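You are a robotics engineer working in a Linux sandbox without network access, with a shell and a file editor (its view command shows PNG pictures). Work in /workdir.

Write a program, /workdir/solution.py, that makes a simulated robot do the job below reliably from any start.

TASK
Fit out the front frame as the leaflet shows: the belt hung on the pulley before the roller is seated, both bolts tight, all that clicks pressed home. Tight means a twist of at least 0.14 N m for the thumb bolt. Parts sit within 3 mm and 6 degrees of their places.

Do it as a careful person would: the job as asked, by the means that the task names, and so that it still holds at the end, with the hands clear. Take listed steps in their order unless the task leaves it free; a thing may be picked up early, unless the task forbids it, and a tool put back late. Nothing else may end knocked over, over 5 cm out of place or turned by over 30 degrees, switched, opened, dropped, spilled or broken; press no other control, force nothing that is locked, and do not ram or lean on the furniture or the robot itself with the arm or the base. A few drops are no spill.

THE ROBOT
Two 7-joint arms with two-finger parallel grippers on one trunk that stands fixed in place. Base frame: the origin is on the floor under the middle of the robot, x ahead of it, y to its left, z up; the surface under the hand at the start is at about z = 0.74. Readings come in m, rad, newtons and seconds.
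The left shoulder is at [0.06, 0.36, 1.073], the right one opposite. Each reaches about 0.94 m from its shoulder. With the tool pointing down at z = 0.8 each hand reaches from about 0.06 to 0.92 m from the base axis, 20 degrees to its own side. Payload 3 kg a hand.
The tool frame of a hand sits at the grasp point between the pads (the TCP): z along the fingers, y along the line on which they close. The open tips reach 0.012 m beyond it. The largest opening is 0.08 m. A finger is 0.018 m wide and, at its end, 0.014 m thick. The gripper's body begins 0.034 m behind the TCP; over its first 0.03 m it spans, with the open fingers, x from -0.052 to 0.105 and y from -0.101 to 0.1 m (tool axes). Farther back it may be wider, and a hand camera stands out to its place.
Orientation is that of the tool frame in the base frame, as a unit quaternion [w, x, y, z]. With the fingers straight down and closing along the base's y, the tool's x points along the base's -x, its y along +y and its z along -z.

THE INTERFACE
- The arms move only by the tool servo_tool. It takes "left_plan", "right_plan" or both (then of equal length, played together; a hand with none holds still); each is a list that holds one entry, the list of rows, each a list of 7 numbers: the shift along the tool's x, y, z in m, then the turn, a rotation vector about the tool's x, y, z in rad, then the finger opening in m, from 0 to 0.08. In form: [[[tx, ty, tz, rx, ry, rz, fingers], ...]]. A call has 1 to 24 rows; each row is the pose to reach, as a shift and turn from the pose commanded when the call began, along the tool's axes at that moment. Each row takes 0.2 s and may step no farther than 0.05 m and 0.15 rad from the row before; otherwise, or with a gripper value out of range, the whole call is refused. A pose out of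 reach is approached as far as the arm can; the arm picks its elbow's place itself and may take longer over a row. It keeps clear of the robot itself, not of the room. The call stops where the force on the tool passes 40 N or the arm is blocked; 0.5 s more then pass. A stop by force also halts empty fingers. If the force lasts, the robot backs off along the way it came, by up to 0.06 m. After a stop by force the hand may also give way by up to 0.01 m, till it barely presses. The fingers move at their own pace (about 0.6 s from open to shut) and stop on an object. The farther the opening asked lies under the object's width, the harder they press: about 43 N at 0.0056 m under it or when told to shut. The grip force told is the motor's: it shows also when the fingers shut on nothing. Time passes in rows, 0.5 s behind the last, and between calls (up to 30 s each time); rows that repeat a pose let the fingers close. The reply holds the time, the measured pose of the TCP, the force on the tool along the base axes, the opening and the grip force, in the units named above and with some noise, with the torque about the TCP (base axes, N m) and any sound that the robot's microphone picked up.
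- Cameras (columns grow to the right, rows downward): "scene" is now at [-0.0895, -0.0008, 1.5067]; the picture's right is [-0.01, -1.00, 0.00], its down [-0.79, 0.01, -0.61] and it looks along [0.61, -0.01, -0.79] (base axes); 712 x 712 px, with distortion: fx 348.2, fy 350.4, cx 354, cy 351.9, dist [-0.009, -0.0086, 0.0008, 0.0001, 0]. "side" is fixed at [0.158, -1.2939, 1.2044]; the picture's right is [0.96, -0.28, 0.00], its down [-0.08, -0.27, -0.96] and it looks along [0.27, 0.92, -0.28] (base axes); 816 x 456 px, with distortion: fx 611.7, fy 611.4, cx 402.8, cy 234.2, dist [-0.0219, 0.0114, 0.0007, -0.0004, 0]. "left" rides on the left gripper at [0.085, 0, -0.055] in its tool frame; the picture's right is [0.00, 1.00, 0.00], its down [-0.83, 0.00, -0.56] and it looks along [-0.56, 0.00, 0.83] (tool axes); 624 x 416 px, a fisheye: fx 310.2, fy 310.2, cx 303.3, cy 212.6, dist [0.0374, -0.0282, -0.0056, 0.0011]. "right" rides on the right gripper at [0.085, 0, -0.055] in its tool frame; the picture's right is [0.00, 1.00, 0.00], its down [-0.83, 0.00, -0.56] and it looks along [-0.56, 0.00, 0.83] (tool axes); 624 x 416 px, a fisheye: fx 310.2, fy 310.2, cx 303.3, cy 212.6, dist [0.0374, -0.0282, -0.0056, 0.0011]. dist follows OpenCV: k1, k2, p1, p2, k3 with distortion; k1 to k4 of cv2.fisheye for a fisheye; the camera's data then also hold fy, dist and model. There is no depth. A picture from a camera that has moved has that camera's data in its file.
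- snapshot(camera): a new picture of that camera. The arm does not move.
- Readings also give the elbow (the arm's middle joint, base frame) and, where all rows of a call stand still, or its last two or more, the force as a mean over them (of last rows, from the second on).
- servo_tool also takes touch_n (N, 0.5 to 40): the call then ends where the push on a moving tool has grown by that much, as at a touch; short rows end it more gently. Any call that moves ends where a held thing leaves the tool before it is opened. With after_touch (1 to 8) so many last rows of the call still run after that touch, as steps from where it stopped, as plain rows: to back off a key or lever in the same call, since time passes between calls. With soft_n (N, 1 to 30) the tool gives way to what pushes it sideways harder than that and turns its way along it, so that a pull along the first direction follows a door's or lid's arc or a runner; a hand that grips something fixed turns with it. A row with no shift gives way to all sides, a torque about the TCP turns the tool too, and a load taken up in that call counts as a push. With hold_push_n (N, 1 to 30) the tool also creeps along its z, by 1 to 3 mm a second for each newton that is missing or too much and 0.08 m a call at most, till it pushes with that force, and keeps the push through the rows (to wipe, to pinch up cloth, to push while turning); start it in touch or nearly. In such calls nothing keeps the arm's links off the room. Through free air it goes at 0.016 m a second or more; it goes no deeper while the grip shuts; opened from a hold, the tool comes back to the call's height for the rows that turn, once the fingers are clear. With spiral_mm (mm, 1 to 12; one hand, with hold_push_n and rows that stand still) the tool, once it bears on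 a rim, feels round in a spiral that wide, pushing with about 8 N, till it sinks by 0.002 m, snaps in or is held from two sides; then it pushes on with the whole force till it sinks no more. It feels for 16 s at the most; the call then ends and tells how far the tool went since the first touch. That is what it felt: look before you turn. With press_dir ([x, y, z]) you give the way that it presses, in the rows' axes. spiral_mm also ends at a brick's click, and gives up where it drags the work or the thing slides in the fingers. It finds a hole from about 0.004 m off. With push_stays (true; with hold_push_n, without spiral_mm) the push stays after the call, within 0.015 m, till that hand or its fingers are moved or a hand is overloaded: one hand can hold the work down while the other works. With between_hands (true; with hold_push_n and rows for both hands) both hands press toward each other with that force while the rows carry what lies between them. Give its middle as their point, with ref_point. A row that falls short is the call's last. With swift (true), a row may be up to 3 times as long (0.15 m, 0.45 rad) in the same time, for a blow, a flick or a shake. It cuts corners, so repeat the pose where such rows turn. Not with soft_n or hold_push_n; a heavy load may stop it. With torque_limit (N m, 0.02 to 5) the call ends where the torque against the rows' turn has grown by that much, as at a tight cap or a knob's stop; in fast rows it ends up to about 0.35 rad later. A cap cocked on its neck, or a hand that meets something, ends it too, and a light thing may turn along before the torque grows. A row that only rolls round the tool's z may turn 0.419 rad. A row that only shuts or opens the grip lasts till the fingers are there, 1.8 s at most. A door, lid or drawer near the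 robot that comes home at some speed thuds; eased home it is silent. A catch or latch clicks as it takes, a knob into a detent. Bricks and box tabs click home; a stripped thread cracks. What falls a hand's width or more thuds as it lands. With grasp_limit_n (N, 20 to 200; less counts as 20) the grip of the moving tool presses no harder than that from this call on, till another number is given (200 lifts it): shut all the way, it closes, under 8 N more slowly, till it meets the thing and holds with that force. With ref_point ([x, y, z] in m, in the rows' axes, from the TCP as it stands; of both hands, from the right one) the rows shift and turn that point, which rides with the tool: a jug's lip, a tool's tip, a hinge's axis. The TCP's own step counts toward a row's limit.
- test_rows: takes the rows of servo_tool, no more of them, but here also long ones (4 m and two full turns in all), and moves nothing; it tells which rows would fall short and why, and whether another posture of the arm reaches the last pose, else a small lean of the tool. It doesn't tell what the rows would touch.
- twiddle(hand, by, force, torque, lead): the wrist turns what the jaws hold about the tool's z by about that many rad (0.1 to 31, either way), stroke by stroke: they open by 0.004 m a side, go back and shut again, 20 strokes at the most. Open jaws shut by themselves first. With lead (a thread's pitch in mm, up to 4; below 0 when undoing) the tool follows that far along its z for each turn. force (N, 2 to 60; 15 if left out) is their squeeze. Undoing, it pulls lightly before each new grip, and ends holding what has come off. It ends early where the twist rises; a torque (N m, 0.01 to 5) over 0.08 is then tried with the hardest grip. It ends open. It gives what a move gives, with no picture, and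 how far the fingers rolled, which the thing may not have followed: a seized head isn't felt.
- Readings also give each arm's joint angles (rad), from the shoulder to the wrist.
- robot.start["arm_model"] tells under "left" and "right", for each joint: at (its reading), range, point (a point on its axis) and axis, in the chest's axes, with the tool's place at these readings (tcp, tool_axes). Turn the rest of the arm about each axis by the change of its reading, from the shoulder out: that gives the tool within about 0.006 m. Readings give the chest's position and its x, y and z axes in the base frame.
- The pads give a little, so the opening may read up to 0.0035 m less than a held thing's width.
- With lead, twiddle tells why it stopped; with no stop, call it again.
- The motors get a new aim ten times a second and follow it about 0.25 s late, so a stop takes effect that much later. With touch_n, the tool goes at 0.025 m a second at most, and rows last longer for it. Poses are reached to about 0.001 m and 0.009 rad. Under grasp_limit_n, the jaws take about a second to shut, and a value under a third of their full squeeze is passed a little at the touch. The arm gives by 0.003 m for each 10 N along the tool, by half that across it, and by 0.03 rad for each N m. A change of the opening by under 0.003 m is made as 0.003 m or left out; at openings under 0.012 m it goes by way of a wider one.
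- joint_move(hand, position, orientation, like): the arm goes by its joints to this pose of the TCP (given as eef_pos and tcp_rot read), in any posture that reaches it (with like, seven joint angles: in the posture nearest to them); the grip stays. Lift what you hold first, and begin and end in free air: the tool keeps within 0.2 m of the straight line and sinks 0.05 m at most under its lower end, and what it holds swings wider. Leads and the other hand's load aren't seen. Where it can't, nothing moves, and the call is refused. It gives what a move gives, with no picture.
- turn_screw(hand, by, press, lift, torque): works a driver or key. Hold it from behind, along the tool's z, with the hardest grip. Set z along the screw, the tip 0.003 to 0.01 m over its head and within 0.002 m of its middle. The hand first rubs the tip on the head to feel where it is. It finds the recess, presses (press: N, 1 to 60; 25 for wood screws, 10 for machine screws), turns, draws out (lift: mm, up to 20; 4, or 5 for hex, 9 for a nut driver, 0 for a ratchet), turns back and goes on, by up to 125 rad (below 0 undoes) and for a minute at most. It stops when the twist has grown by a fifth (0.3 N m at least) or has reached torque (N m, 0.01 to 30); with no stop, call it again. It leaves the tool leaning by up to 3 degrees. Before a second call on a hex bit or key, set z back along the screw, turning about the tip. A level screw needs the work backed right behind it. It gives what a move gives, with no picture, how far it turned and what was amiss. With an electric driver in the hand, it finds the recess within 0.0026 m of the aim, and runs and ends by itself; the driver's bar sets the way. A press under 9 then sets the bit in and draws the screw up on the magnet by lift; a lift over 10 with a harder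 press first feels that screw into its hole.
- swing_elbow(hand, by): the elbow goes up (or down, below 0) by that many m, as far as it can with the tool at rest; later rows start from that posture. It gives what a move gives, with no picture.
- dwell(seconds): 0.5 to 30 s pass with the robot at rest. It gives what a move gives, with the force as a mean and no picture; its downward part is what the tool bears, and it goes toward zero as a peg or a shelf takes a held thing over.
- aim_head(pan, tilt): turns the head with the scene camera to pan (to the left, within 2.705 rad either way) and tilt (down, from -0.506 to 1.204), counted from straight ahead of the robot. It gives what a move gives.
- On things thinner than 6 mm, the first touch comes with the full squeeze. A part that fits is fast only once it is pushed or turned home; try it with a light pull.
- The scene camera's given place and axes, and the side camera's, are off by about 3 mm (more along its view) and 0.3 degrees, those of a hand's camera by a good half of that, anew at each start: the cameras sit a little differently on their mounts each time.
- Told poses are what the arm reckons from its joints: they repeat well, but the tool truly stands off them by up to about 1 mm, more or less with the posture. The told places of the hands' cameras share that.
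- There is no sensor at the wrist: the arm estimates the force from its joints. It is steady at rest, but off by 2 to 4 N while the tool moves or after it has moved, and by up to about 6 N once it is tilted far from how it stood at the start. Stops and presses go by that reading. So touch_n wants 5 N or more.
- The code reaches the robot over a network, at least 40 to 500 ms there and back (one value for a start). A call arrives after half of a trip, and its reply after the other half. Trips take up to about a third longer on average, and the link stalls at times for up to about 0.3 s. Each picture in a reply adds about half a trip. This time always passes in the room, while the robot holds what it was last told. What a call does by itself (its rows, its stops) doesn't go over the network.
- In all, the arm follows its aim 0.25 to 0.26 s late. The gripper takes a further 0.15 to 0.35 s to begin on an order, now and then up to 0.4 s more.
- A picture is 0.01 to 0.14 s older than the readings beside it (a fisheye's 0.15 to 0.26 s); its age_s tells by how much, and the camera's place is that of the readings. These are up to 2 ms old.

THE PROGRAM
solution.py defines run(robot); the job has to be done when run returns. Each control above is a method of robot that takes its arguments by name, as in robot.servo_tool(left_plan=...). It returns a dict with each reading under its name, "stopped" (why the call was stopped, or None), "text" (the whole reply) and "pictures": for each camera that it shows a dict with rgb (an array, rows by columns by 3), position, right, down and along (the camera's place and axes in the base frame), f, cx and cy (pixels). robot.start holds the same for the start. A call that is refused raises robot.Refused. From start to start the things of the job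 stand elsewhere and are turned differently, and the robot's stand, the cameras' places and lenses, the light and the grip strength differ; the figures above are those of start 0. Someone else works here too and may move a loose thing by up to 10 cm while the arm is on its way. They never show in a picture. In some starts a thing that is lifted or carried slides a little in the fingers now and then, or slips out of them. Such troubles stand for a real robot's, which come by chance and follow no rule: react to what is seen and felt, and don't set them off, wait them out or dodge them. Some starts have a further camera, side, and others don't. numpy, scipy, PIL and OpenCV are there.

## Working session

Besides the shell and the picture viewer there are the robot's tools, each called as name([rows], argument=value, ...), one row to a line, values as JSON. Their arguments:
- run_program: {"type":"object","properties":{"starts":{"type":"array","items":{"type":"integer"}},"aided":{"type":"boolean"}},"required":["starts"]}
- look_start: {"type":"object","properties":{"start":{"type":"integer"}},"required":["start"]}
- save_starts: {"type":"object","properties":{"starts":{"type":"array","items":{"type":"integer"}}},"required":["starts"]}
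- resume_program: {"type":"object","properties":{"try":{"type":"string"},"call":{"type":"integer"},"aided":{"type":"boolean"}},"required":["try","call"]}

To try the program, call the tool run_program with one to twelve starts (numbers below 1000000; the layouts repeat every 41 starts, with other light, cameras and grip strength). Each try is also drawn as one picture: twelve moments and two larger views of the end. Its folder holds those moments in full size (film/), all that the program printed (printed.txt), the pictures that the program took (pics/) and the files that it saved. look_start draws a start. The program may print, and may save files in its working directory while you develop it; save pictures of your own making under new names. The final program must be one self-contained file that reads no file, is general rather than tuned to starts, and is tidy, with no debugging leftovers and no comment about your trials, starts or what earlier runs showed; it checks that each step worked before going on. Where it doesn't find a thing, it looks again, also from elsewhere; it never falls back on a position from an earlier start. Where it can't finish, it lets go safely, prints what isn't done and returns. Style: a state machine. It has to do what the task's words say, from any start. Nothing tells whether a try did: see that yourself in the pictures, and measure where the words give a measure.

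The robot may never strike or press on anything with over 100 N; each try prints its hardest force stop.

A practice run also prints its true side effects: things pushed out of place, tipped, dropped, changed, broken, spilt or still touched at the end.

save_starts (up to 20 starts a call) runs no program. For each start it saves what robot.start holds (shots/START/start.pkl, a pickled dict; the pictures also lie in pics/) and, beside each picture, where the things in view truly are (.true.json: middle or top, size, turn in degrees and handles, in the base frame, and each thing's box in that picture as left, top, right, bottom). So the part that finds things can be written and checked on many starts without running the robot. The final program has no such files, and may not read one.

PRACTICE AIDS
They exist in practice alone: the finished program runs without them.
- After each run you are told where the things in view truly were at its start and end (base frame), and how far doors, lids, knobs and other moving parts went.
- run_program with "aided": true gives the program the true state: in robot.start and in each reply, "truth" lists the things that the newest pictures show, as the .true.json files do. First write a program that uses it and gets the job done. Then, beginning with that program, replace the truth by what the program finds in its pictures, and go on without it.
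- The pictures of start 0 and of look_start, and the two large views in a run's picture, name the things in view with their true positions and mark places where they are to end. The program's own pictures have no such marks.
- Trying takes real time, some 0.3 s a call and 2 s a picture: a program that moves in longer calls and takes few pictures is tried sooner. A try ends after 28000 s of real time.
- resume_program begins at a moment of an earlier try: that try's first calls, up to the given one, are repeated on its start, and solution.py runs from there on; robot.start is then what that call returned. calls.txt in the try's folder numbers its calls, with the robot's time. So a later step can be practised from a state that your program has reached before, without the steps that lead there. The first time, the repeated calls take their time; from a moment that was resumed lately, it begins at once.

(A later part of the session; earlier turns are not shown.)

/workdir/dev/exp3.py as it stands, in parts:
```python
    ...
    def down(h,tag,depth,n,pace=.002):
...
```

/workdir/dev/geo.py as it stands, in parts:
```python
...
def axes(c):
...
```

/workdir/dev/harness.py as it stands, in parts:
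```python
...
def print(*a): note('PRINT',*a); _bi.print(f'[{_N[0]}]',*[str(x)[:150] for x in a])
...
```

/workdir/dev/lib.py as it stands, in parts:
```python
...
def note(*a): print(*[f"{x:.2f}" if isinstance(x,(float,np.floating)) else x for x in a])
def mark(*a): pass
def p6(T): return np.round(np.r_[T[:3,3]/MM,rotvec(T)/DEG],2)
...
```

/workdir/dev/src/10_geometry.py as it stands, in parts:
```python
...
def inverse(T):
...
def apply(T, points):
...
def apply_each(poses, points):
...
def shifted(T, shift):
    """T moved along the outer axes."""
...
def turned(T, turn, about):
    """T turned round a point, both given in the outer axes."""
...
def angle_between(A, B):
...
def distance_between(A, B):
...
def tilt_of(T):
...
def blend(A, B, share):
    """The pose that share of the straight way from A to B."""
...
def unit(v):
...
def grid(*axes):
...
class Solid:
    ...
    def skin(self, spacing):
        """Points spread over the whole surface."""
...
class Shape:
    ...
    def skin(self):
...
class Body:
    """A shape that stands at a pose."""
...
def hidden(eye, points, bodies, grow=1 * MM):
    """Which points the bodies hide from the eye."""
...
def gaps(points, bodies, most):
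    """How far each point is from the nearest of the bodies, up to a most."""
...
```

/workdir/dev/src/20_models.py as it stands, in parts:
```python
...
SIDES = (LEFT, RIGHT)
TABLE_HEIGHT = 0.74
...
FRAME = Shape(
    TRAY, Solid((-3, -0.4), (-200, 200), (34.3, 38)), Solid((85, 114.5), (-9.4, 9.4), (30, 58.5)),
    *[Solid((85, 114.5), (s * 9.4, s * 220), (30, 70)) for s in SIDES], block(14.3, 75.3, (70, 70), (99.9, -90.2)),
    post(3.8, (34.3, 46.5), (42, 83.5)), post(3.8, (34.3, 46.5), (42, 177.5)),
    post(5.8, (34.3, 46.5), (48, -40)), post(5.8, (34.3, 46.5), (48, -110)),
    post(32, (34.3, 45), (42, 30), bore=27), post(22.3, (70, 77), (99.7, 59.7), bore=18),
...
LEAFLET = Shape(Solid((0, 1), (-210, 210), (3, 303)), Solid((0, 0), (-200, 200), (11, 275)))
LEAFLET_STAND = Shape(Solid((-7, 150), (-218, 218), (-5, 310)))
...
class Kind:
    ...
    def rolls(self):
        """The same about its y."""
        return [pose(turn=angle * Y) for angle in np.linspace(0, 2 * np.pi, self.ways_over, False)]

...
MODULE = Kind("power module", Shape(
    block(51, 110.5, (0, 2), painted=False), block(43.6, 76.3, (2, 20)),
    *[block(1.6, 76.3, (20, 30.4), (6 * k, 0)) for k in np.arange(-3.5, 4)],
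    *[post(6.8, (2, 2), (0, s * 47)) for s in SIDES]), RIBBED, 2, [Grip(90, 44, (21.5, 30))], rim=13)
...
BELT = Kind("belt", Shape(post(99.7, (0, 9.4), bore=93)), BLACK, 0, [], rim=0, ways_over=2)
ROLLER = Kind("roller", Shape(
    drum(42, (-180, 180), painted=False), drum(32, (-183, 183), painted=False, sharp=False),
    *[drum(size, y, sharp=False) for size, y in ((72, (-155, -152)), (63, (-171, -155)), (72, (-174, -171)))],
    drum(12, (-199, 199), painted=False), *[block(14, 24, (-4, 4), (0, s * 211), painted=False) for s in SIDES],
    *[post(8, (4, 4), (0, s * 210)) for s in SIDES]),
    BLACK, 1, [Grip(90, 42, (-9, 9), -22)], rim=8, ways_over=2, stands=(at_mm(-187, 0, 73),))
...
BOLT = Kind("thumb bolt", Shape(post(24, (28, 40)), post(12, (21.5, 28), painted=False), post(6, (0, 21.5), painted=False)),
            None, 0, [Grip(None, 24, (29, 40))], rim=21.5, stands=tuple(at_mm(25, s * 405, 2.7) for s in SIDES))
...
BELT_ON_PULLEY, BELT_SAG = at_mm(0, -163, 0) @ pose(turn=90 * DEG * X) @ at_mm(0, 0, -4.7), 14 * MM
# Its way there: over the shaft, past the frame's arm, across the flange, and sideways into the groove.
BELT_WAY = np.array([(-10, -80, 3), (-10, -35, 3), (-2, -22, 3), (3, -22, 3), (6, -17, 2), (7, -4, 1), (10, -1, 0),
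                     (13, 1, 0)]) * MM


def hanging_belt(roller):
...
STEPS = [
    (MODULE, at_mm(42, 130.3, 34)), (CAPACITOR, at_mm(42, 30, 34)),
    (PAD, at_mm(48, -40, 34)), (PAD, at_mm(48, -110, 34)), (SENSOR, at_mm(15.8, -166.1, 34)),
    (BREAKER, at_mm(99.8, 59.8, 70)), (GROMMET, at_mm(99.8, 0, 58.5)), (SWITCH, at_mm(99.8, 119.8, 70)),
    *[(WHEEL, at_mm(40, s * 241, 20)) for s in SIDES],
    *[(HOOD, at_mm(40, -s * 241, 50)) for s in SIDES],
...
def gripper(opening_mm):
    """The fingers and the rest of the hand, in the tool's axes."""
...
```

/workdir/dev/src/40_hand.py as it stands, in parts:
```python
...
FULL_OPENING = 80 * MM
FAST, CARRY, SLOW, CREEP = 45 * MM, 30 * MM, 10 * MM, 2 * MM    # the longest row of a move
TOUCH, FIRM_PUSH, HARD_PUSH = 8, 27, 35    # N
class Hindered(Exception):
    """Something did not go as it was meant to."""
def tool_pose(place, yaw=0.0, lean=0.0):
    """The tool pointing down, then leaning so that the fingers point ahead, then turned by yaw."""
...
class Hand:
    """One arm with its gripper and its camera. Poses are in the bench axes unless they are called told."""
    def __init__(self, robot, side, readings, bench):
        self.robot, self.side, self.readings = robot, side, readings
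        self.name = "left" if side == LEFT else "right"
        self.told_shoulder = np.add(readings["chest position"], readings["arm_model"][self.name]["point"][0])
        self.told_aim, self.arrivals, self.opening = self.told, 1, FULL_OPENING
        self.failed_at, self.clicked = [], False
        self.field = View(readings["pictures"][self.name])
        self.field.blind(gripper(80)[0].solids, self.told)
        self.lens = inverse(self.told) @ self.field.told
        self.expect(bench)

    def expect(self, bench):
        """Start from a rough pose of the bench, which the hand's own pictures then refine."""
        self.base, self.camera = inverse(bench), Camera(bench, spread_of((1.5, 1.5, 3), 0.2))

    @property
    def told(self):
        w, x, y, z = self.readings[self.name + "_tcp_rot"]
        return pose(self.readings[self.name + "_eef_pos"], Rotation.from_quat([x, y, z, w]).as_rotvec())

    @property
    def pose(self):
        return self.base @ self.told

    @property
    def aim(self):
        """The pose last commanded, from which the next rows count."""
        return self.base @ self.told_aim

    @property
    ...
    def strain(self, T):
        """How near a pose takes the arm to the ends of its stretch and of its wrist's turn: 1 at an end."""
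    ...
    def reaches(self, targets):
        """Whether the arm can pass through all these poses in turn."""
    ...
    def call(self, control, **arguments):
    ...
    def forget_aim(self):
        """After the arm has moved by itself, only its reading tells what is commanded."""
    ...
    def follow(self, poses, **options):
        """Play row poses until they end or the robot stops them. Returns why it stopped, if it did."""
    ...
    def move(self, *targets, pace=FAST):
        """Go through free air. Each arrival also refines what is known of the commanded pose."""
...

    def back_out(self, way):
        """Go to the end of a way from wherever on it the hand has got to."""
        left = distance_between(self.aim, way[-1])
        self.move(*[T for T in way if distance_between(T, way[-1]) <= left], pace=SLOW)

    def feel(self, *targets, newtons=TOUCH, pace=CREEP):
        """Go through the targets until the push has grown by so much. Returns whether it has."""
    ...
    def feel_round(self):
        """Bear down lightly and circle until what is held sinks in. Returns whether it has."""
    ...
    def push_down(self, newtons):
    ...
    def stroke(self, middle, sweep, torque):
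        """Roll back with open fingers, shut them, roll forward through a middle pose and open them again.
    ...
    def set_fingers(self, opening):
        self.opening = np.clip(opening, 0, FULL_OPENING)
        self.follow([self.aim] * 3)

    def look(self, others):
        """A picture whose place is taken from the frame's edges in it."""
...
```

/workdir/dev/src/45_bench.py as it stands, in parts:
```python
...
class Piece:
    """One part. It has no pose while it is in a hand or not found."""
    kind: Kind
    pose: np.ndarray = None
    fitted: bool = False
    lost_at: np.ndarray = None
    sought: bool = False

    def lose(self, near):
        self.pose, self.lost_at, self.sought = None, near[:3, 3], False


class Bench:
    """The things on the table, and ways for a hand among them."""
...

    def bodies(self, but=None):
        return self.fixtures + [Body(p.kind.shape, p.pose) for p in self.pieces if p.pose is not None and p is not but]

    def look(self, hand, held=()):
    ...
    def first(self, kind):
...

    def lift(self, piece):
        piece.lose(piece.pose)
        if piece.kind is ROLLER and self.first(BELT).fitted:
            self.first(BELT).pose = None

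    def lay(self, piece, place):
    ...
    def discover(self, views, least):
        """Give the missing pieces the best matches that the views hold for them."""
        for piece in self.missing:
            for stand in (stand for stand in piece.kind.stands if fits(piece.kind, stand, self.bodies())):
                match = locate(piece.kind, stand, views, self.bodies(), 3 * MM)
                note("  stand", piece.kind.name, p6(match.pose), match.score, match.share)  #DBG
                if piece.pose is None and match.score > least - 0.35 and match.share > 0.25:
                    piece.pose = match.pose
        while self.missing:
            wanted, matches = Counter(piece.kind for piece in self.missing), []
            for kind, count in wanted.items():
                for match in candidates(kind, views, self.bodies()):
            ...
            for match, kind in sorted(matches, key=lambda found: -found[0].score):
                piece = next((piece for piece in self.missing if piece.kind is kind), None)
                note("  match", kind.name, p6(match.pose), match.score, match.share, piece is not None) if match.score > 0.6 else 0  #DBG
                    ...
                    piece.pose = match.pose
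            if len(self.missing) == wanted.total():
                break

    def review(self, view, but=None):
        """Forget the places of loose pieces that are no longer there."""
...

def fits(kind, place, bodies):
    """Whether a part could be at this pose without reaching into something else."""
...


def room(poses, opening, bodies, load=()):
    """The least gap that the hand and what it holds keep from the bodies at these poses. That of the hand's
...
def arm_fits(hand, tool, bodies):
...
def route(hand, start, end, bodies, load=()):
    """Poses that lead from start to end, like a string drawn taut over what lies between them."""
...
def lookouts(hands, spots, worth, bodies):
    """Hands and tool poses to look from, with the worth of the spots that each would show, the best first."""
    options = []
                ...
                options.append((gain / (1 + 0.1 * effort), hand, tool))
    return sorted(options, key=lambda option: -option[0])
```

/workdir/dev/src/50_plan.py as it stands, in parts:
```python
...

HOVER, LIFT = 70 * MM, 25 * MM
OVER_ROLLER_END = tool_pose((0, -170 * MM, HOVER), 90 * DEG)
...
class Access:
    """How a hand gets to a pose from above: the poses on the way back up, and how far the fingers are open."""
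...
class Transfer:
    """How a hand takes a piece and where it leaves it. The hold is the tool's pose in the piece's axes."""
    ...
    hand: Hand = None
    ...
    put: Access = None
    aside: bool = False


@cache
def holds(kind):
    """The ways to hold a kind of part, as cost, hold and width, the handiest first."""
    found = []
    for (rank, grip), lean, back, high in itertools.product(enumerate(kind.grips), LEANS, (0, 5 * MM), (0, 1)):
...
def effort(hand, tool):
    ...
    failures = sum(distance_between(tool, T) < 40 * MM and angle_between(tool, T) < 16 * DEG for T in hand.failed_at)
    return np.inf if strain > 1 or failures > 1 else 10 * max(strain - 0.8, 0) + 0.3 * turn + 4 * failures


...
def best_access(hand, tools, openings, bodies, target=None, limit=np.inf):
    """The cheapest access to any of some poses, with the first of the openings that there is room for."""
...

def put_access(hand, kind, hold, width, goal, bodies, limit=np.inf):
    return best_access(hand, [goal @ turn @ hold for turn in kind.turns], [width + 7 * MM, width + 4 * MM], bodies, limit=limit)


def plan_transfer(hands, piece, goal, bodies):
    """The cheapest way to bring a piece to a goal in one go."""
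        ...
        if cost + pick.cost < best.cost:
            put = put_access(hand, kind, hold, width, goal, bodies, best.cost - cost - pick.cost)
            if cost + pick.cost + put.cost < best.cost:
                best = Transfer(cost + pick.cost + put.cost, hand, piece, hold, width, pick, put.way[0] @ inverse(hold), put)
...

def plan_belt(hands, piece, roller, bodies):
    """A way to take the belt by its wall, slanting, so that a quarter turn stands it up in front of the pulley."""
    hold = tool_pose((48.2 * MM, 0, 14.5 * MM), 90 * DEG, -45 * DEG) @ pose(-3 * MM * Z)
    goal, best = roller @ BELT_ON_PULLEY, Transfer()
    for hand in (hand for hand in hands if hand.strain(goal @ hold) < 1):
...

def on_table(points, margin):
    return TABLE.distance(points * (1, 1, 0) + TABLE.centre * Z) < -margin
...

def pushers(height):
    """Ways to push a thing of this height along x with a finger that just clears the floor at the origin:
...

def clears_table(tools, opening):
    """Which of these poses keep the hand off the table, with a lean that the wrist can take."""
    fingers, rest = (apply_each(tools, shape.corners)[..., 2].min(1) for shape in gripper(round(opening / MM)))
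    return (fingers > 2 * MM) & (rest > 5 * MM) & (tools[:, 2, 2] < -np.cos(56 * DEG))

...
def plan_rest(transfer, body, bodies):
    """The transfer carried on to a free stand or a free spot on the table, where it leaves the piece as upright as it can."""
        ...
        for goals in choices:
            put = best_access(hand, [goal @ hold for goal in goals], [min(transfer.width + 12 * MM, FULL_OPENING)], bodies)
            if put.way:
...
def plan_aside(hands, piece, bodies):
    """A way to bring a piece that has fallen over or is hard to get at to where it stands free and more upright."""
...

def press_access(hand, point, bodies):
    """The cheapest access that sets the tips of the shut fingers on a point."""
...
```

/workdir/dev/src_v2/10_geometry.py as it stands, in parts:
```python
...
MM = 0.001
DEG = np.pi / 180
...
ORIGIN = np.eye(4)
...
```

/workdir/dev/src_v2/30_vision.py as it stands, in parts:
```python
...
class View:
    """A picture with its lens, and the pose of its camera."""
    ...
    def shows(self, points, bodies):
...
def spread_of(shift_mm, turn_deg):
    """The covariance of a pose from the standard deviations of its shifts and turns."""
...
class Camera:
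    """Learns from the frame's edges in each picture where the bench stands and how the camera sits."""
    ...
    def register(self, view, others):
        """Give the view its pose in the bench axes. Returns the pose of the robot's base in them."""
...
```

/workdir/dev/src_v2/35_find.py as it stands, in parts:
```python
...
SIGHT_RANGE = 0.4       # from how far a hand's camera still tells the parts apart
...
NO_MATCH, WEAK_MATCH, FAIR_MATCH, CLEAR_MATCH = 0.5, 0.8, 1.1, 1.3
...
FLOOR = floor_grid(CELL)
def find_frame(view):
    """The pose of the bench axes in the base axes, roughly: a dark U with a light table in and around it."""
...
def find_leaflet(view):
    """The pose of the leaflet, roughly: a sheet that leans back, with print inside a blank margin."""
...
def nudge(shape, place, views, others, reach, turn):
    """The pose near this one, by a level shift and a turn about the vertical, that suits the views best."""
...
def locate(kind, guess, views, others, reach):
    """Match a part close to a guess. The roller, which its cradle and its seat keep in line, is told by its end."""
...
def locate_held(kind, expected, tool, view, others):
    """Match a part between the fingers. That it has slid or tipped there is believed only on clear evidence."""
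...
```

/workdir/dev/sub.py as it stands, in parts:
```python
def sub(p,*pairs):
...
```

View /tmp/a.png

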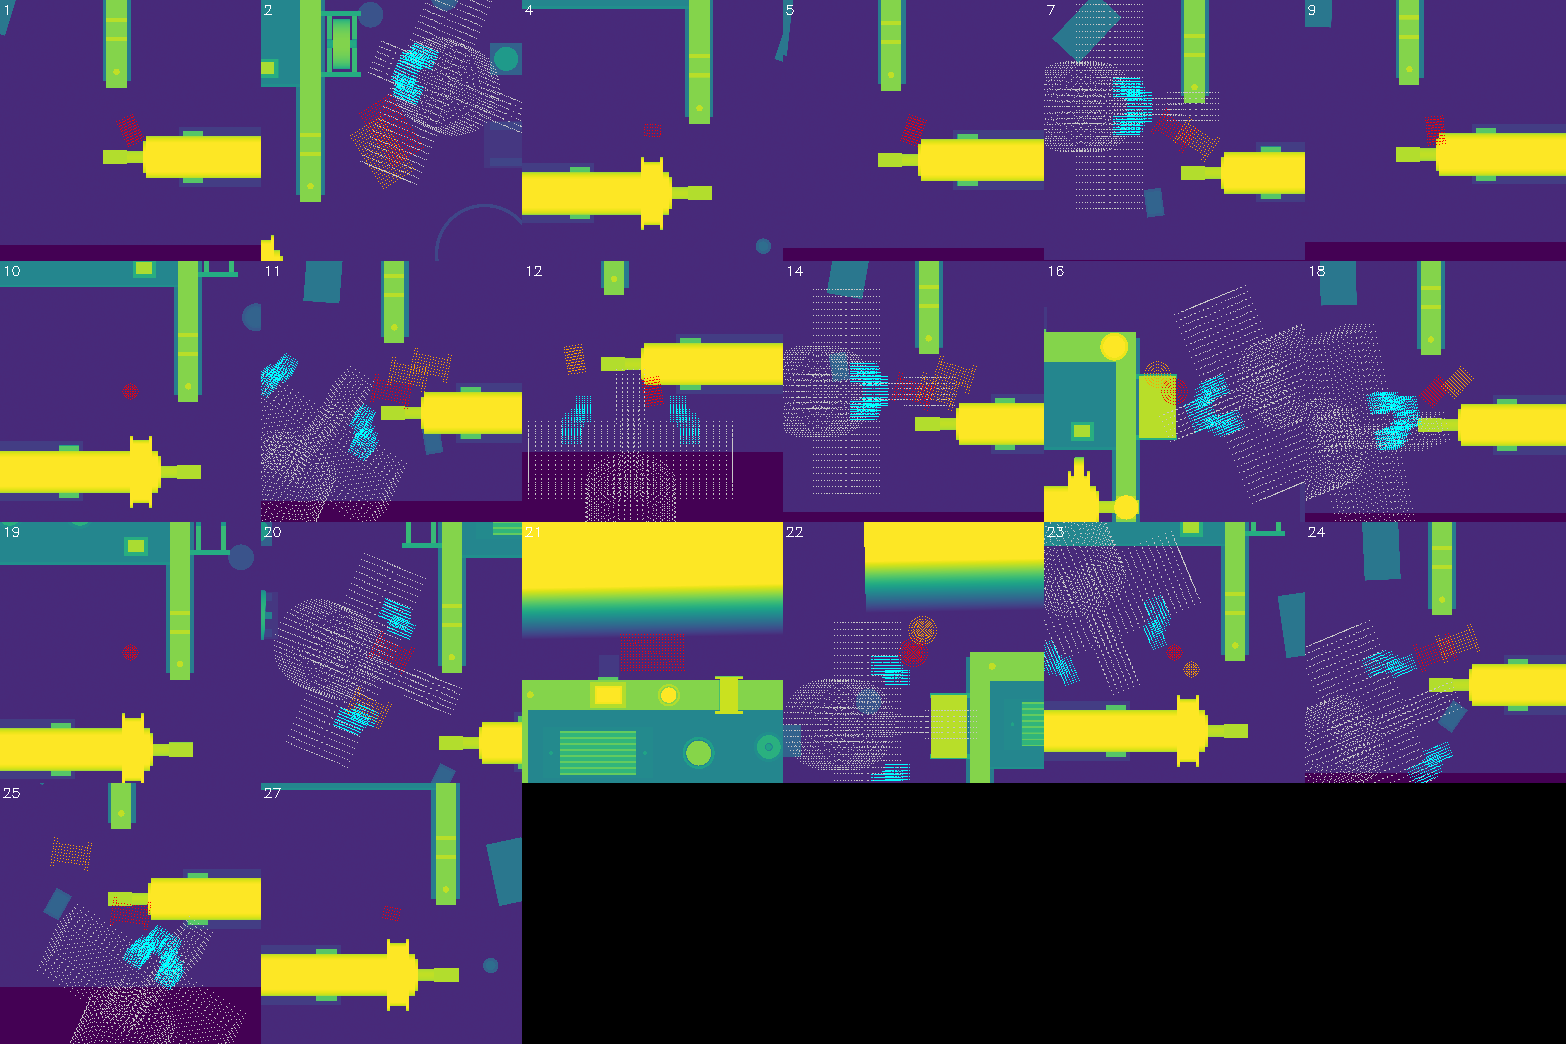

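```bash
cd /workdir/dev; cat > src/60_job.py <<'E'


# ------------------------------------------------------------------ the job

ATTEMPTS, REPLANS = 20, 25      # for each step; for each transfer
HEAD_AIMS = [(0, 0.9), (0, 0.7), (0.3, 0.8), (-0.3, 0.8)]
BOLT_TORQUE, BOLT_SWEEP, BOLT_STROKES = 0.25, 84 * DEG, (24, 44)    # N m; one stroke; the fewest and the most


class State(Enum):
    ORIENT = auto()
    SEARCH = auto()
    EXAMINE = auto()
    CHOOSE = auto()
    APPROACH = auto()
    GRASP = auto()
    SLIDE = auto()
    CARRY = auto()
    LOWER = auto()
    HANG = auto()
    TIGHTEN = auto()
    RELEASE = auto()
    INSPECT = auto()
    PRESS = auto()
    ADVANCE = auto()
    RECOVER = auto()
    FINISH = auto()
    END = auto()


class Job:
    """The state machine. Each state is a method that returns the next state."""

    def __init__(self, robot):
        self.robot, self.readings = robot, dict(robot.start)
        self.bench, self.hands, self.transfer = Bench(), [], Transfer()
        self.steps, self.attempts = list(STEPS), 0
        self.hunt = self.lead = None
        self.holding = self.tight = False

    def run(self, state=State.ORIENT):
        while state is not State.END:
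            mark(self, state)  #DBG
            try:
                state = getattr(self, state.name.lower())()
            except (Hindered, self.robot.Refused) as trouble:
                print(f"{self.kind.name}, {state.name.lower()}: {trouble}")
                state = State.END if state is State.FINISH else State.RECOVER

    @property
    def kind(self):
        return self.steps[0][0]

    @property
    def seat(self):
        return hanging_belt(self.bench.first(ROLLER).pose) if self.kind is BELT else self.steps[0][1]

    @property
    def hand(self):
        return self.transfer.hand

    @property
    def piece(self):
        return self.transfer.piece

    @property
    def held(self):
        """The piece in the fingers."""
        return Body(self.piece.kind.shape, self.hand.pose @ inverse(self.transfer.hold))

    def clear_for(self, hand):
        for other in self.hands:
            other.back_out()
            if other is not hand and distance_between(other.aim, other.rest) > 30 * MM:
                other.move(*route(other, other.aim, other.rest, self.bench.bodies()))

    def travel(self, hand, end):
        """Bring a hand to a pose, the other one out of its way first."""
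        self.clear_for(hand)
        load = [self.transfer.load] if self.holding else []
        hand.move(*route(hand, hand.aim, end, self.bench.bodies(), load), pace=CARRY if load else FAST)

    def look_from(self, options):
        """A view from the first of some hands and tool poses that can be got to."""
        bodies = self.bench.bodies()
        for hand, tool in options:
            if room([tool], FULL_OPENING, bodies) > 10 * MM and arm_fits(hand, tool, bodies):
                self.clear_for(hand)
                if hand.reaches(route(hand, hand.aim, tool, bodies)):
                    hand.opening = FULL_OPENING
                    self.travel(hand, tool)
                    return self.bench.look(hand)
        raise Hindered("nowhere to look from")

    def look_at_piece(self, tool):
        """Match the piece in a view from a tool pose; the roller is looked at from over its end."""
        hand, piece = self.hand, self.piece
        hand.opening = FULL_OPENING
        self.travel(hand, piece.pose @ OVER_ROLLER_END if piece.kind is ROLLER else tool)
        view = self.bench.look(hand)
        match = locate(piece.kind, piece.pose, [view], self.bench.bodies(piece), 5 * MM)
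        note("  seen", p6(inverse(piece.pose) @ match.pose), match.score, match.share)  #DBG
        self.bench.review(view, piece)
        return match

    def within_reach(self, transfer):
        """Whether the arm can make the whole transfer. If not, the end that is to blame is ruled out."""
        hand, pick, put, bodies = transfer.hand, transfer.pick.way, transfer.put.way, self.bench.bodies(transfer.piece)
        self.clear_for(hand)
        there, over = route(hand, hand.aim, pick[-1], bodies), route(hand, pick[-1], put[-1], bodies, [transfer.load])
        if hand.reaches([*there, pick[0], *over, put[0]]):
            return True
        hand.failed_at += 2 * [pick[0] if hand.reaches([put[-1], put[0]]) else put[0]]
        return False

    def tool_at(self, goal):
        """The tool pose at which the piece, held as it is, stands at a goal, with the least turn."""
        tools = [goal @ turn @ self.transfer.hold for turn in self.piece.kind.turns]
        return min(tools, key=lambda tool: angle_between(tool, self.hand.aim))

    def doubt(self, piece):
        """Have a close look at how a piece lies."""
        self.lead = piece, apply(piece.pose, piece.kind.shape.centre)
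        self.bench.lose(piece)
        return State.EXAMINE

    # -------------------------------------------------------------- states

    def orient(self):
        """Move the hands out of the head camera's sight, and find the frame and the leaflet with it."""
        self.hands = [Hand(self.robot, side, self.readings, pose(TABLE_HEIGHT * Z)) for side in SIDES]
        for hand in self.hands:
            hand.move(shifted(hand.aim, max(hand.rest[2, 3] - hand.aim[2, 3], 0) * Z), hand.rest)
            hand.easy_joints = hand.joints
        for pan, tilt in HEAD_AIMS:
            view = View(self.robot.snapshot(camera="scene")["pictures"]["scene"])
            camera = Camera(find_frame(view), spread_of((3, 3, 5), 0.3))
            camera.register(view, [])
            note("  frame", p6(camera.bench), view.frame_score)  #DBG
            if view.frame_score > NO_MATCH:
                for hand in self.hands:
                    hand.expect(camera.bench)
                leaflet = nudge(LEAFLET, find_leaflet(view), [view], self.bench.bodies(), 42 * MM, 12 * DEG)
                self.bench.fixtures.append(Body(LEAFLET_STAND, leaflet))
                note("  leaflet", p6(leaflet))  #DBG
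                return State.SEARCH
            self.robot.aim_head(pan=pan, tilt=tilt)
        return State.FINISH

    def search(self):
        """Look for the missing pieces from one more place."""
        self.hunt = self.hunt or Hunt(self.bench)
        if self.hunt.over:
            self.hunt = None
            return State.CHOOSE
        self.hunt.take(self.look_from(lookouts(self.hands, self.hunt.spots, self.hunt.worth, self.bench.bodies())))
        self.lead = self.hunt.next_lead()
        return State.EXAMINE if self.lead else State.SEARCH

    def examine(self):
        """Look at a place from all round, and find how the piece lies there if it does."""
        (piece, point), views, bodies = self.lead, [], self.bench.bodies()
        for _ in range(3):
            views.append(self.look_from(close_ups(self.hands, point, piece.kind.shape.radius, views, bodies)))
        match = locate_fallen(piece.kind, point, views, bodies, piece.last, piece.fell)
        note("  examined", piece.kind.name, p6(match.pose), "centre", (apply(match.pose, piece.kind.shape.centre) / MM).round(), "tilt", tilt_of(match.pose) / DEG, match.score, match.share)  #DBG
        if match.score > WEAK_MATCH:
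            self.bench.lay(piece, match.pose)
        return State.SEARCH

    def choose(self):
        """Plan the next transfer that the step needs."""
        self.attempts, self.transfer = self.attempts + 1, Transfer()
        if self.attempts > ATTEMPTS:
            return State.FINISH
        pieces = [p for p in self.bench.pieces if p.kind is self.kind and p.pose is not None and not p.fitted]
        if not pieces or any(not p.sought or p.kind is ROLLER for p in self.bench.missing):
            return State.SEARCH
        piece = min(pieces, key=lambda p: distance_between(p.pose, self.seat))
        for _ in range(REPLANS):
            transfer = plan_step(self.hands, self.bench, piece, self.seat)
            if not transfer.hand:
                break
            if self.within_reach(transfer):
                self.transfer = transfer
                return State.APPROACH
        print(f"{self.kind.name}: no way to take it")
        self.attempts += 3
        self.clear_for(None)
        for hand in self.hands:
            hand.relax()
        return self.doubt(piece)

    def approach(self):
        """Go over the piece and see that it still lies as planned."""
        piece, pick = self.piece, self.transfer.pick
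        match = self.look_at_piece(pick.way[-1])
        if match.absent:
            self.bench.lose(piece)
        elif match.share > 0.3:
            pick.way = [match.pose @ inverse(piece.pose) @ tool for tool in pick.way]
            self.bench.lay(piece, match.pose)
        if not all(p.sought for p in self.bench.missing):
            return State.SEARCH
        return State.GRASP if room(pick.way, pick.opening, self.bench.bodies(piece)) > 0.8 * MM else State.CHOOSE

    def grasp(self):
        """Come down round the piece and close on it."""
        hand, piece, transfer = self.hand, self.piece, self.transfer
        way, hand.opening = transfer.pick.way, transfer.pick.opening
        if piece.kind is ROLLER:
            self.travel(hand, way[-1])
        self.bench.lose(piece)
        hand.failed_at.append(way[0])
        if hand.enter(way, 5 * MM):
            raise Hindered("the hand met something on its way down")
        hand.set_fingers(transfer.width - 3 * MM if piece.kind.soft else 0)
        if not hand.grips(transfer.width) or (hand.width > transfer.width + 3 * MM and not transfer.aside):
            raise Hindered(f"the fingers closed to {hand.width / MM:.0f} mm")
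        hand.failed_at.pop()
        self.holding = True
        hand.way_out = [*way[:-1], shifted(way[-1], (LIFT - HOVER) * Z)]
        return State.SLIDE if piece.kind is ROLLER and in_line(piece.last, transfer.goal) else State.CARRY

    def slide(self):
        """Move the roller along its own length, just off what it rests on."""
        hand, tool = self.hand, self.tool_at(self.transfer.goal)
        hand.move(shifted(hand.aim, 4 * MM * Z), shifted(tool, 4 * MM * Z), tool, pace=5 * MM)
        hand.way_out = [shifted(tool, HOVER * Z)]
        return State.RELEASE

    def carry(self):
        """Bring the piece near its goal, and see how it sits in the fingers."""
        hand, kind, transfer = self.hand, self.piece.kind, self.transfer
        self.travel(hand, transfer.put.way[-1])
        if not hand.grips(transfer.width):
            raise Hindered("it has left the fingers")
        if kind is not ROLLER:
            view = self.bench.look(hand, [self.held])
            transfer.hold = inverse(locate_held(kind, self.held.pose, hand.pose, view, self.bench.bodies()).pose) @ hand.pose
        tool, planned = self.tool_at(transfer.goal), transfer.put.way[0]
        if not transfer.aside and (angle_between(tool, planned) > 8 * DEG
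                                   or room([tool], hand.width, self.bench.bodies()) < -1.5 * MM):
            raise Hindered("it has slid too far in the fingers")
        return State.HANG if kind is BELT and not transfer.aside else State.LOWER

    def lower(self):
        """Lower the piece till it touches, feel round for its seat if it bears on the rim, and push it in."""
        hand, kind, transfer = self.hand, self.piece.kind, self.transfer
        tool, dropped_in = self.tool_at(transfer.goal), kind.let_go and not transfer.aside
        hand.clicked = False
        hand.move(shifted(tool, (hand.aim - tool)[2, 3] * Z - 6 * MM * Z), pace=SLOW)
        hand.way_out = [shifted(tool, 50 * MM * Z)]
        touched = hand.feel(shifted(tool, 0 if dropped_in else -4 * MM * Z))
        note("  high", (hand.pose[2, 3] - tool[2, 3]) / MM)  #DBG
        if transfer.aside and kind is not BOLT:
            return State.RELEASE
        if touched and hand.pose[2, 3] - tool[2, 3] > min(kind.rim - 3.5, 9.5) * MM:
            if not hand.feel_round() or np.linalg.norm((hand.pose - tool)[:2, 3]) > 7 * MM:
                raise Hindered("it does not sink into its seat")
            note("  high", (hand.pose[2, 3] - tool[2, 3]) / MM)  #DBG
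        if not kind.stands:
            hand.push_down(14 if kind is MODULE else FIRM_PUSH)
            note("  high", (hand.pose[2, 3] - tool[2, 3]) / MM)  #DBG
        return State.TIGHTEN if kind is BOLT and not transfer.aside else State.RELEASE

    def hang(self):
        """Thread the belt onto the pulley."""
        hand = self.hand
        if hand.enter(belt_way(self.transfer.goal, self.transfer.hold), 3 * MM):
            raise Hindered("it caught on its way")
        clear = shifted(hand.aim, (0, -14 * MM, 3 * MM))
        hand.way_out = [hand.aim, clear, clear @ pose(-60 * MM * Z)]
        return State.RELEASE

    def tighten(self):
        """Turn the bolt in short strokes, which keep the fingers off the roller, until its twist stops them."""
        hand, stops, fewest = self.hand, 0, BOLT_STROKES[0] * self.holding
        head = apply(self.held.pose if self.holding else self.seat, BOLT.shape.high * Z)
        middle = min((tool_pose(np.r_[head[:2], self.seat[2, 3] + 40 * MM], side * 90 * DEG) for side in SIDES),
                     key=hand.strain)
        end = middle @ pose(turn=BOLT_SWEEP / 2 * Z)
        if self.holding:
            hand.move(shifted(end, (hand.pose - end)[2, 3] * Z), pace=SLOW)
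        else:
            self.travel(hand, shifted(end, 40 * MM * Z))
        hand.set_fingers(self.transfer.width + 7 * MM)
        self.holding, hand.way_out = False, [shifted(middle, 50 * MM * Z)]
        self.bench.lay(self.piece, self.seat)
        for count in range(BOLT_STROKES[1]):
            stops += hand.stroke(middle, BOLT_SWEEP, BOLT_TORQUE) and count >= fewest
            self.tight = stops == 4
            if self.tight:
                break
        note("  strokes", count + 1, "stops", stops)  #DBG
        hand.way_out = [shifted(hand.aim, 50 * MM * Z)]
        return State.RELEASE

    def release(self):
        hand, piece, transfer = self.hand, self.piece, self.transfer
        hand.set_fingers(transfer.put.opening + max(hand.width - transfer.width, 0) * self.holding)
        self.holding = False
        self.bench.lay(piece, transfer.goal if transfer.aside else self.seat)
        hand.back_out()
        if piece.kind in (BELT, ROLLER):
            return State.INSPECT
        return self.doubt(piece) if transfer.aside else State.ADVANCE if hand.clicked and piece.kind.clicks else State.PRESS

    def inspect(self):
        """See that the belt or the roller has stayed where it was put."""
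        piece = self.piece
        match = self.look_at_piece(self.hand.aim)
        if match.absent:
            return self.doubt(piece)
        astray = distance_between(match.pose, piece.pose) > (0.7 * MM if piece.kind is ROLLER else 9 * MM)
        self.bench.lay(piece, match.pose)
        return State.CHOOSE if astray or self.transfer.aside else State.ADVANCE

    def press(self):
        """Press the piece home with the shut fingers; how deep they get tells whether it is seated."""
        hand, kind, top = self.hand, self.kind, apply(self.seat, self.kind.shape.high * Z)
        tool = press_access(hand, top, self.bench.bodies(self.piece)).way[0]
        hand.opening = 0
        self.travel(hand, shifted(tool, (kind.rim + 4) * MM * Z))
        hand.way_out = [shifted(tool, 40 * MM * Z)]
        touched = hand.feel(shifted(tool, -5 * MM * Z))
        note("  top", (hand.pose[2, 3] - tool[2, 3]) / MM)  #DBG
        for newtons in (FIRM_PUSH, HARD_PUSH) if touched and kind is not BOLT else ():
            hand.push_down(newtons)
            if hand.clicked or not kind.clicks:
                break
        proud = hand.pose[2, 3] - tool[2, 3]
        note("  top", proud / MM)  #DBG
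        hand.back_out()
        if kind is BOLT and touched and proud < 10 * MM and not (self.tight and proud < 2 * MM):
            self.attempts += 4
            return State.TIGHTEN if self.attempts <= ATTEMPTS else State.FINISH
        if hand.clicked if kind.clicks else abs(proud) < 2.5 * MM:
            return State.ADVANCE
        print(f"{kind.name}: not home")
        return self.doubt(self.piece)

    def advance(self):
        self.piece.fitted = True
        if len(self.steps) == 1:
            return State.FINISH
        self.steps, self.attempts = self.steps[1:], 0
        for hand in self.hands:
            hand.failed_at = []
        return State.CHOOSE

    def recover(self):
        """Set down what is still in the fingers, so as to take it anew; or else open them and start the step again."""
        hand, transfer = self.hand, self.transfer
        self.attempts += 1
        if self.attempts > ATTEMPTS + 2 or not self.bench.found:
            return State.FINISH
        if self.holding and hand.grips(transfer.width):
            rest = plan_rest(transfer, self.held, self.bench.bodies())
            self.transfer = rest if rest.hand else transfer
            hand.failed_at += 2 * [self.transfer.put.way[0]] * transfer.aside
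            return State.CARRY
        if self.holding:
            self.piece.last, self.piece.fell, self.holding = self.held.pose, True, False
        if hand and self.piece.pose is None:
            hand.set_fingers(transfer.pick.opening)
        return State.CHOOSE

    def finish(self):
        """Say what is left, set down what is held, and take the hands clear."""
        left = [piece.kind.name for piece in self.bench.pieces if not piece.fitted]
        print("Not done: " + ", ".join(left) if left else "All parts are fitted.")
        if self.holding:
            self.hand.way_out = [self.hand.aim]
            self.hand.feel(shifted(self.hand.aim, -self.hand.aim[2, 3] * Z), pace=5 * MM)
            self.hand.set_fingers(self.hand.width + 8 * MM)
        if self.bench.found:
            self.clear_for(None)
        return State.END


def run(robot):
    Job(robot).run()
E
python - <<'E'
from sub import sub
s=open('src/50_plan.py').read()
a,b=s.index('def pushers'),s.index('def clears_table')
open('old_push.py','w').write(s[a:b]); s=s[:a]+s[b:]
a,b=s.index('def plan_belt'),s.index('def on_table')
s=s[:a]+'''def belt_way(goal, hold):
    """The tool's poses from where the belt is on the pulley back to where it is clear of the roller's end."""
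    tool = goal @ hold
    return [shifted(turned(tool, -yaw * DEG * Z, tool[:3, 3]), np.array(shift) * MM) for *shift, yaw in BELT_WAY[::-1]]


def plan_belt(hands, piece, roller, bodies):
    """A way to take the belt by its wall, slanting, so that a quarter turn stands it up in front of the pulley."""
    hold = tool_pose((48.2 * MM, 0, 14.5 * MM), 90 * DEG, -45 * DEG) @ pose(-3 * MM * Z)
    tools = [piece.pose @ roll @ turn @ hold for roll in BELT.rolls for turn in BELT.turns]
    goal, best = roller @ BELT_ON_PULLEY, Transfer()
    put = Access(0, belt_way(goal, hold), 9 * MM)
    for hand in (hand for hand in hands if hand.strain(goal @ hold) < 1):
        pick = best_access(hand, [tool for tool in tools if tool[2, 2] < -0.5], [20 * MM], bodies, Body(BELT.shape, piece.pose))
        best = min(best, Transfer(pick.cost, hand, piece, hold, 3 * MM, pick, put.way[0] @ inverse(hold), put), key=attrgetter("cost"))
    return best


'''+s[b:]
a=s.index('def press_access')
s=s[:a]+'''def in_line(roller, place):
    """Whether the roller is off a place only along its own length."""
    return np.linalg.norm((roller - place)[[0, 2], 3]) < 5 * MM and angle_between(roller, place) < 3 * DEG


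def plan_step(hands, bench, piece, seat):
    """The next transfer on a piece's way to its seat: straight there if that can be done, or else to a better
    place first. Where the roller is in the way, it is slid along its cradle, and back again for the belt."""
    def plan_among(bodies):
        direct = plan_transfer(hands, piece, shifted(seat, piece.kind.let_go * MM * Z), bodies)
        return direct if direct.hand else plan_aside(hands, piece, bodies)

    def slide_to(place):
        return replace(plan_transfer(hands, roller, place, bench.bodies(roller)), aside=True)

    roller, cradle = bench.first(ROLLER), ROLLER.stands[0]
    if piece.kind is BELT:
        if distance_between(roller.pose, cradle) > 3 * MM:
            return slide_to(cradle)
        return plan_belt(hands, piece, roller.pose, bench.bodies(piece))
    best, away = plan_among(bench.bodies(piece)), shifted(cradle, -np.sign(piece.pose[1, 3]) * ROLLER_PLAY * Y)
    if best.aside and best.cost < 12 or best.hand and not best.aside or piece is roller or not in_line(roller.pose, cradle):
        return best
    eased = plan_among([*bench.bodies(piece, roller), Body(ROLLER.shape, away)])
    return slide_to(away) if eased.cost < best.cost - 3 else best


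'''+s[a:]
open('src/50_plan.py','w').write(s)
sub('src/50_plan.py',
('''    aside: bool = False
''','''    aside: bool = False

    @property
    def load(self):
        """Points of the piece in the tool's axes."""
        return apply(inverse(self.hold), self.piece.kind.shape.skin)
'''),
('''def put_access(hand, kind, hold, width, goal, bodies, limit=np.inf):
    return best_access(hand, [goal @ turn @ hold for turn in kind.turns], [width + 7 * MM, width + 4 * MM], bodies, limit=limit)
''','''def put_access(hand, kind, tools, openings, bodies, limit=np.inf):
    """The cheapest access for setting a part down. It begins where the part is just clear of its seat."""
    access = best_access(hand, tools, np.minimum(openings, FULL_OPENING), bodies, limit=limit)
    if access.way:
        access.way[-1] = shifted(access.way[0], (kind.rim - kind.let_go + 12) * MM * Z)
    return access
'''),
('''            put = put_access(hand, kind, hold, width, goal, bodies, best.cost - cost - pick.cost)
''','''            put = put_access(hand, kind, [goal @ turn @ hold for turn in kind.turns], [width + 7 * MM, width + 4 * MM],
                             bodies, best.cost - cost - pick.cost)
'''),
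('''put = best_access(hand, [goal @ hold for goal in goals], [min(transfer.width + 12 * MM, FULL_OPENING)], bodies)''',
'''put = put_access(hand, kind, [goal @ hold for goal in goals], [transfer.width + 12 * MM], bodies)'''),
('''    return np.inf if strain > 1 or failures > 1 else 10 * max(strain - 0.8, 0) + 0.3 * turn + 4 * failures
''','''    if strain > 1 or failures > 1 or tool[2, 2] > -np.cos(MOST_LEAN):
        return np.inf
    return 10 * max(strain - 0.8, 0) + 0.3 * turn + 4 * failures
'''),
('-np.cos(56 * DEG))','-np.cos(MOST_LEAN))'),
('HOVER, LIFT = 70 * MM, 25 * MM','HOVER, LIFT, MOST_LEAN = 70 * MM, 25 * MM, 56 * DEG'),
('''    tool = goal @ hold
    return [shifted(turned(tool, -yaw * DEG * Z, tool[:3, 3]), np.array(shift) * MM) for *shift, yaw in BELT_WAY[::-1]]
''','''    tool = goal @ hold
    return [shifted(turned(tool, -row[3] * DEG * Z, tool[:3, 3]), row[:3] * MM) for row in BELT_WAY[::-1] - BELT_WAY[-1]]
'''),
('goal, best = roller @ BELT_ON_PULLEY, Transfer()','goal, best = shifted(roller @ BELT_ON_PULLEY, BELT_WAY[-1, :3] * MM), Transfer()'),
('3 * MM, pick, put.way[0] @ inverse(hold), put)','3 * MM, pick, goal, put)'),
)
sub('src/20_models.py',
('''# Its way there: over the shaft, past the frame's arm, across the flange, and sideways into the groove.
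BELT_WAY = np.array([(-10, -80, 3), (-10, -35, 3), (-2, -22, 3), (3, -22, 3), (6, -17, 2), (7, -4, 1), (10, -1, 0),
                     (13, 1, 0)]) * MM
''','''# Its way there, as shift and yaw: over the shaft, past the frame's arm, across the flange with its far side
# leading, and sideways into the groove.
BELT_WAY = np.array([(-10, -85, 5, 6), (-10, -38, 5, 6), (-2, -30, 5, 6), (-1, -21, 5, 6), (6.5, -18.5, 4, 6),
                     (8.5, -14, 1, 6), (8.5, -8, 0, 5), (9.5, -3, 0, 2), (11, 0, 0, 0), (13, 0.5, -3, 0)])
ROLLER_PLAY = 46 * MM       # how far the roller can lie off the middle of its cradle
'''),
('''        return [pose(turn=angle * Y) for angle in np.linspace(0, 2 * np.pi, self.ways_over, False)]''',
'''        return [turned(ORIGIN, angle * Y, self.shape.centre) for angle in np.linspace(0, 2 * np.pi, self.ways_over, False)]'''))
sub('src/40_hand.py',
('''        self.failed_at, self.clicked = [], False
''','''        self.failed_at, self.way_out, self.clicked, self.easy_joints = [], [], False, self.joints
'''),
('''    @property
    def rest(self):''','''    @property
    def joints(self):
        return list(self.readings[self.name + "_joint angles"])

    @property
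    def rest(self):'''),
('''    def back_out(self, way):
        """Go to the end of a way from wherever on it the hand has got to."""
        left = distance_between(self.aim, way[-1])
        self.move(*[T for T in way if distance_between(T, way[-1]) <= left], pace=SLOW)
''','''    def enter(self, way, pace):
        """Feel along a way from its last pose to its first. Returns whether something was met."""
        self.way_out = way
        return self.feel(*way[::-1], pace=pace)

    def back_out(self):
        """Leave a tight place, from wherever on the way in the hand has got to."""
        way, self.way_out = self.way_out, []
        if way:
            left = distance_between(self.aim, way[-1]) - 1 * MM
            self.move(*[T for T in way[:-1] if distance_between(T, way[-1]) < left], way[-1], pace=SLOW)

    def relax(self):
        """At rest, go back to the arm's easy posture, from which all poses may be tried afresh."""
        self.failed_at = []
        self.call("joint_move", hand=self.name, position=list(self.readings[self.name + "_eef_pos"]),
                  orientation=list(self.readings[self.name + "_tcp_rot"]), like=self.easy_joints)
        self.forget_aim()
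'''),
('''        self.opening = np.clip(opening, 0, FULL_OPENING)
        self.follow([self.aim] * 3)
''','''        """Open or close, and wait for it. Soft things give at first, which ends the wait early."""
        self.opening = np.clip(opening, 0, FULL_OPENING)
        if self.follow([self.aim] * 4):
            self.follow([self.aim] * 4)

    def grips(self, width):
        """Whether the fingers bear on something that is at least about this wide."""
        return self.width > max(width - 5.5 * MM, 0.6 * MM) and self.readings[self.name + "_finger_force"] > 1.5
'''))
sub('src/45_bench.py',
('''    lost_at: np.ndarray = None
    sought: bool = False

    def lose(self, near):
        self.pose, self.lost_at, self.sought = None, near[:3, 3], False
''','''    last: np.ndarray = None     # where it was last known
    fell: bool = False
    sought: bool = False
'''),
('''    def bodies(self, but=None):
        return self.fixtures + [Body(p.kind.shape, p.pose) for p in self.pieces if p.pose is not None and p is not but]
''','''    @property
    def found(self):
        return self.fixtures[-1].shape is LEAFLET_STAND

    def bodies(self, *but):
        return self.fixtures + [Body(p.kind.shape, p.pose) for p in self.pieces if p.pose is not None and p not in but]
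'''),
('''    def lift(self, piece):
        piece.lose(piece.pose)
''','''    def lose(self, piece):
        piece.last, piece.pose, piece.fell, piece.sought = piece.pose, None, False, False
'''),
('                    piece.lose(piece.pose)','                    self.lose(piece)'),
('''        """Give the missing pieces the best matches that the views hold for them."""
        for piece in self.missing:
''','''        """Give the missing pieces that should be upright the best matches that the views hold for them."""
        def standing():
            return [piece for piece in self.missing if not piece.fell and (piece.last is None or tilt_of(piece.last) < 20 * DEG)]

        for piece in standing():
'''),
('''        while self.missing:
            wanted, matches = Counter(piece.kind for piece in self.missing), []''','''        while standing():
            wanted, matches = Counter(piece.kind for piece in standing()), []'''),
('next((piece for piece in self.missing if','next((piece for piece in standing() if'),
('if len(self.missing) == wanted','if len(standing()) == wanted'),
('''def fits(kind''','''class Hunt:
    """One search for the missing pieces: the views so far, and how much each spot is still worth a look."""

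    MOST_LOOKS = 14

    def __init__(self, bench):
        self.bench, self.views, self.followed = bench, [], []
        self.spots = FLOOR[1::3, 1::3].reshape(-1, 3) + 12 * MM * Z
        self.worth = np.full(len(self.spots), 0.01)
        for piece in bench.missing:
            piece.sought = True
            self.worth += self.odds(piece, self.spots)
        self.worth /= self.worth.sum()

    @staticmethod
    def odds(piece, spots):
        if piece.last is None:
            return np.where(spots[..., 0] < 0.24, 1, 0.2) * (spots[..., 2] < 20 * MM)
        return np.exp(-(np.linalg.norm((spots - piece.last[:3, 3])[..., :2], axis=-1) / 0.12) ** 2)

    @property
    def over(self):
        return not self.bench.missing or len(self.views) == self.MOST_LOOKS

    def take(self, view):
        self.views.append(view)
        self.bench.review(view)
        near = np.linalg.norm(self.spots - view.eye, axis=1) < SIGHT_RANGE
        self.worth[near & view.shows(self.spots, self.bench.bodies())] *= 0.15
        note("  search", len(self.views), self.worth.sum(), [p.kind.name for p in self.bench.missing][:5])  #DBG
        if self.worth.sum() < 0.2:
            self.bench.discover(self.views, FAIR_MATCH)

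    def next_lead(self):
        """A missing piece and the place most worth a close look for it, if there is one."""
        leads = []
        for piece in self.bench.missing:
            if self.worth.sum() < 0.3 and (piece.last is not None or len(self.views) > self.MOST_LOOKS / 2):
                leads += [(strength * (0.5 + 0.5 * self.odds(piece, point)), piece, point)
                          for strength, point in likely_points(piece.kind, self.views, self.bench.bodies())
                          if all(kind is not piece.kind or np.linalg.norm(point - old) > 20 * MM for kind, old in self.followed)]
        note("  leads", [(round(s, 2), (p / MM).round().tolist()) for s, _, p in sorted(leads, key=itemgetter(0))[::-1][:3]])  #DBG
        if leads:
            _, piece, point = max(leads, key=itemgetter(0))
            self.followed.append((piece.kind, point))
            return piece, point
        return None


def fits(kind'''),
('''    """Hands and tool poses to look from, with the worth of the spots that each would show, the best first."""''',
'''    """Hands and tool poses to look from, first those that would show the most worth of the spots."""'''),
('''    return sorted(options, key=lambda option: -option[0])
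''','''    return [option[1:] for option in sorted(options, key=itemgetter(0), reverse=True)]


def close_ups(hands, point, size, views, bodies):
    """Hands and tool poses for a close look at a point, first those that add the most to the views so far."""
    around, options = point + grid((-8, 8), (-8, 8), (0, 8)) * MM, []
    for hand, yaw, lean, away in itertools.product(hands, np.arange(0, 360, 20) * DEG, (-12 * DEG, 10 * DEG), (0.13, 0.19)):
        away += min(size, 0.1)
        tool = tool_pose(point, yaw, lean) @ pose(-apply(hand.lens, away * Z))
        if hand.strain(tool) < 0.95:
            eye = apply(tool, hand.lens[:3, 3])
            novelty = min([np.linalg.norm(unit(eye - point) - unit(view.eye - point)) for view in views], default=1 - lean)
            effort = distance_between(tool, hand.aim) + 0.1 * angle_between(tool, hand.aim)
            options.append(((1.1 - hidden(eye, around, bodies).mean()) * novelty / away / (2 + effort), hand, tool))
    return [option[1:] for option in sorted(options, key=itemgetter(0), reverse=True)]
'''))
E
cat > t17.py <<'E'
from lib import *
hold = tool_pose((48.2 * MM, 0, 14.5 * MM), 90 * DEG, -45 * DEG) @ pose(-3 * MM * Z)
R=ROLLER.stands[0]; goal=shifted(R@BELT_ON_PULLEY,BELT_WAY[-1,:3]*MM); way=belt_way(goal,hold)[::-1]
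clear = shifted(way[-1], (0, -14 * MM, 3 * MM))
def rep(way,w):
  f,r=gripper(w)
  for A,B in zip(way,way[1:]):
    P=[blend(A,B,s) for s in np.linspace(0,1,8)]
    g=lambda pts,b: gaps(apply_each(P,pts),[b],.03).min()/MM
    fs=np.concatenate([s.skin(.001) for s in f.solids])
    print(p6(B)[:3].round(1),'finger/frame %.1f finger/roller %.1f body/frame %.1f body/roller %.1f ring/roller %.1f'%(g(fs,Body(FRAME,ORIGIN)),g(fs,Body(ROLLER.shape,R)),g(r.skin,Body(FRAME,ORIGIN)),g(r.skin,Body(ROLLER.shape,R)),g(apply(inverse(hold),BELT.shape.solids[0].skin(.001)),Body(ROLLER.shape,R))))
rep(way,3); print(); rep([way[-1],clear,clear@pose(-.06*Z)],9)
E
python t17.py
```

```text
[-148.8 -212.9   80.1] finger/frame 14.6 finger/roller 6.1 body/frame 30.0 body/roller 25.9 ring/roller 18.4
[-140.8 -204.9   80.1] finger/frame 6.7 finger/roller 6.1 body/frame 30.0 body/roller 19.7 ring/roller 9.4
[-139.8 -195.9   80.1] finger/frame 6.6 finger/roller 5.5 body/frame 23.7 body/roller 13.9 ring/roller 5.7
[-132.3 -193.4   79.1] finger/frame 0.9 finger/roller 4.3 body/frame 20.6 body/roller 11.8 ring/roller 3.3
[-130.3 -188.9   76.1] finger/frame 0.8 finger/roller 5.3 body/frame 15.2 body/roller 8.3 ring/roller 1.0
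[-130.3 -182.9   75.1] finger/frame 0.8 finger/roller 5.4 body/frame 9.5 body/roller 7.3 ring/roller 1.0
[-129.3 -177.9   75.1] finger/frame 2.5 finger/roller 3.6 body/frame 6.3 body/roller 7.3 ring/roller 3.1
[-127.8 -174.9   75.1] finger/frame 6.0 finger/roller 2.6 body/frame 5.5 body/roller 7.3 ring/roller 3.1
[-125.8 -174.4   72.1] finger/frame 7.1 finger/roller 2.5 body/frame 2.3 body/roller 4.3 ring/roller 2.0

[-125.8 -188.4   75.1] finger/frame 0.4 finger/roller 1.8 body/frame 2.3 body/roller 4.3 ring/roller -0.8
[-125.8 -230.8  117.6] finger/frame 0.4 finger/roller 6.2 body/frame 9.7 body/roller 8.5 ring/roller -2.7
```

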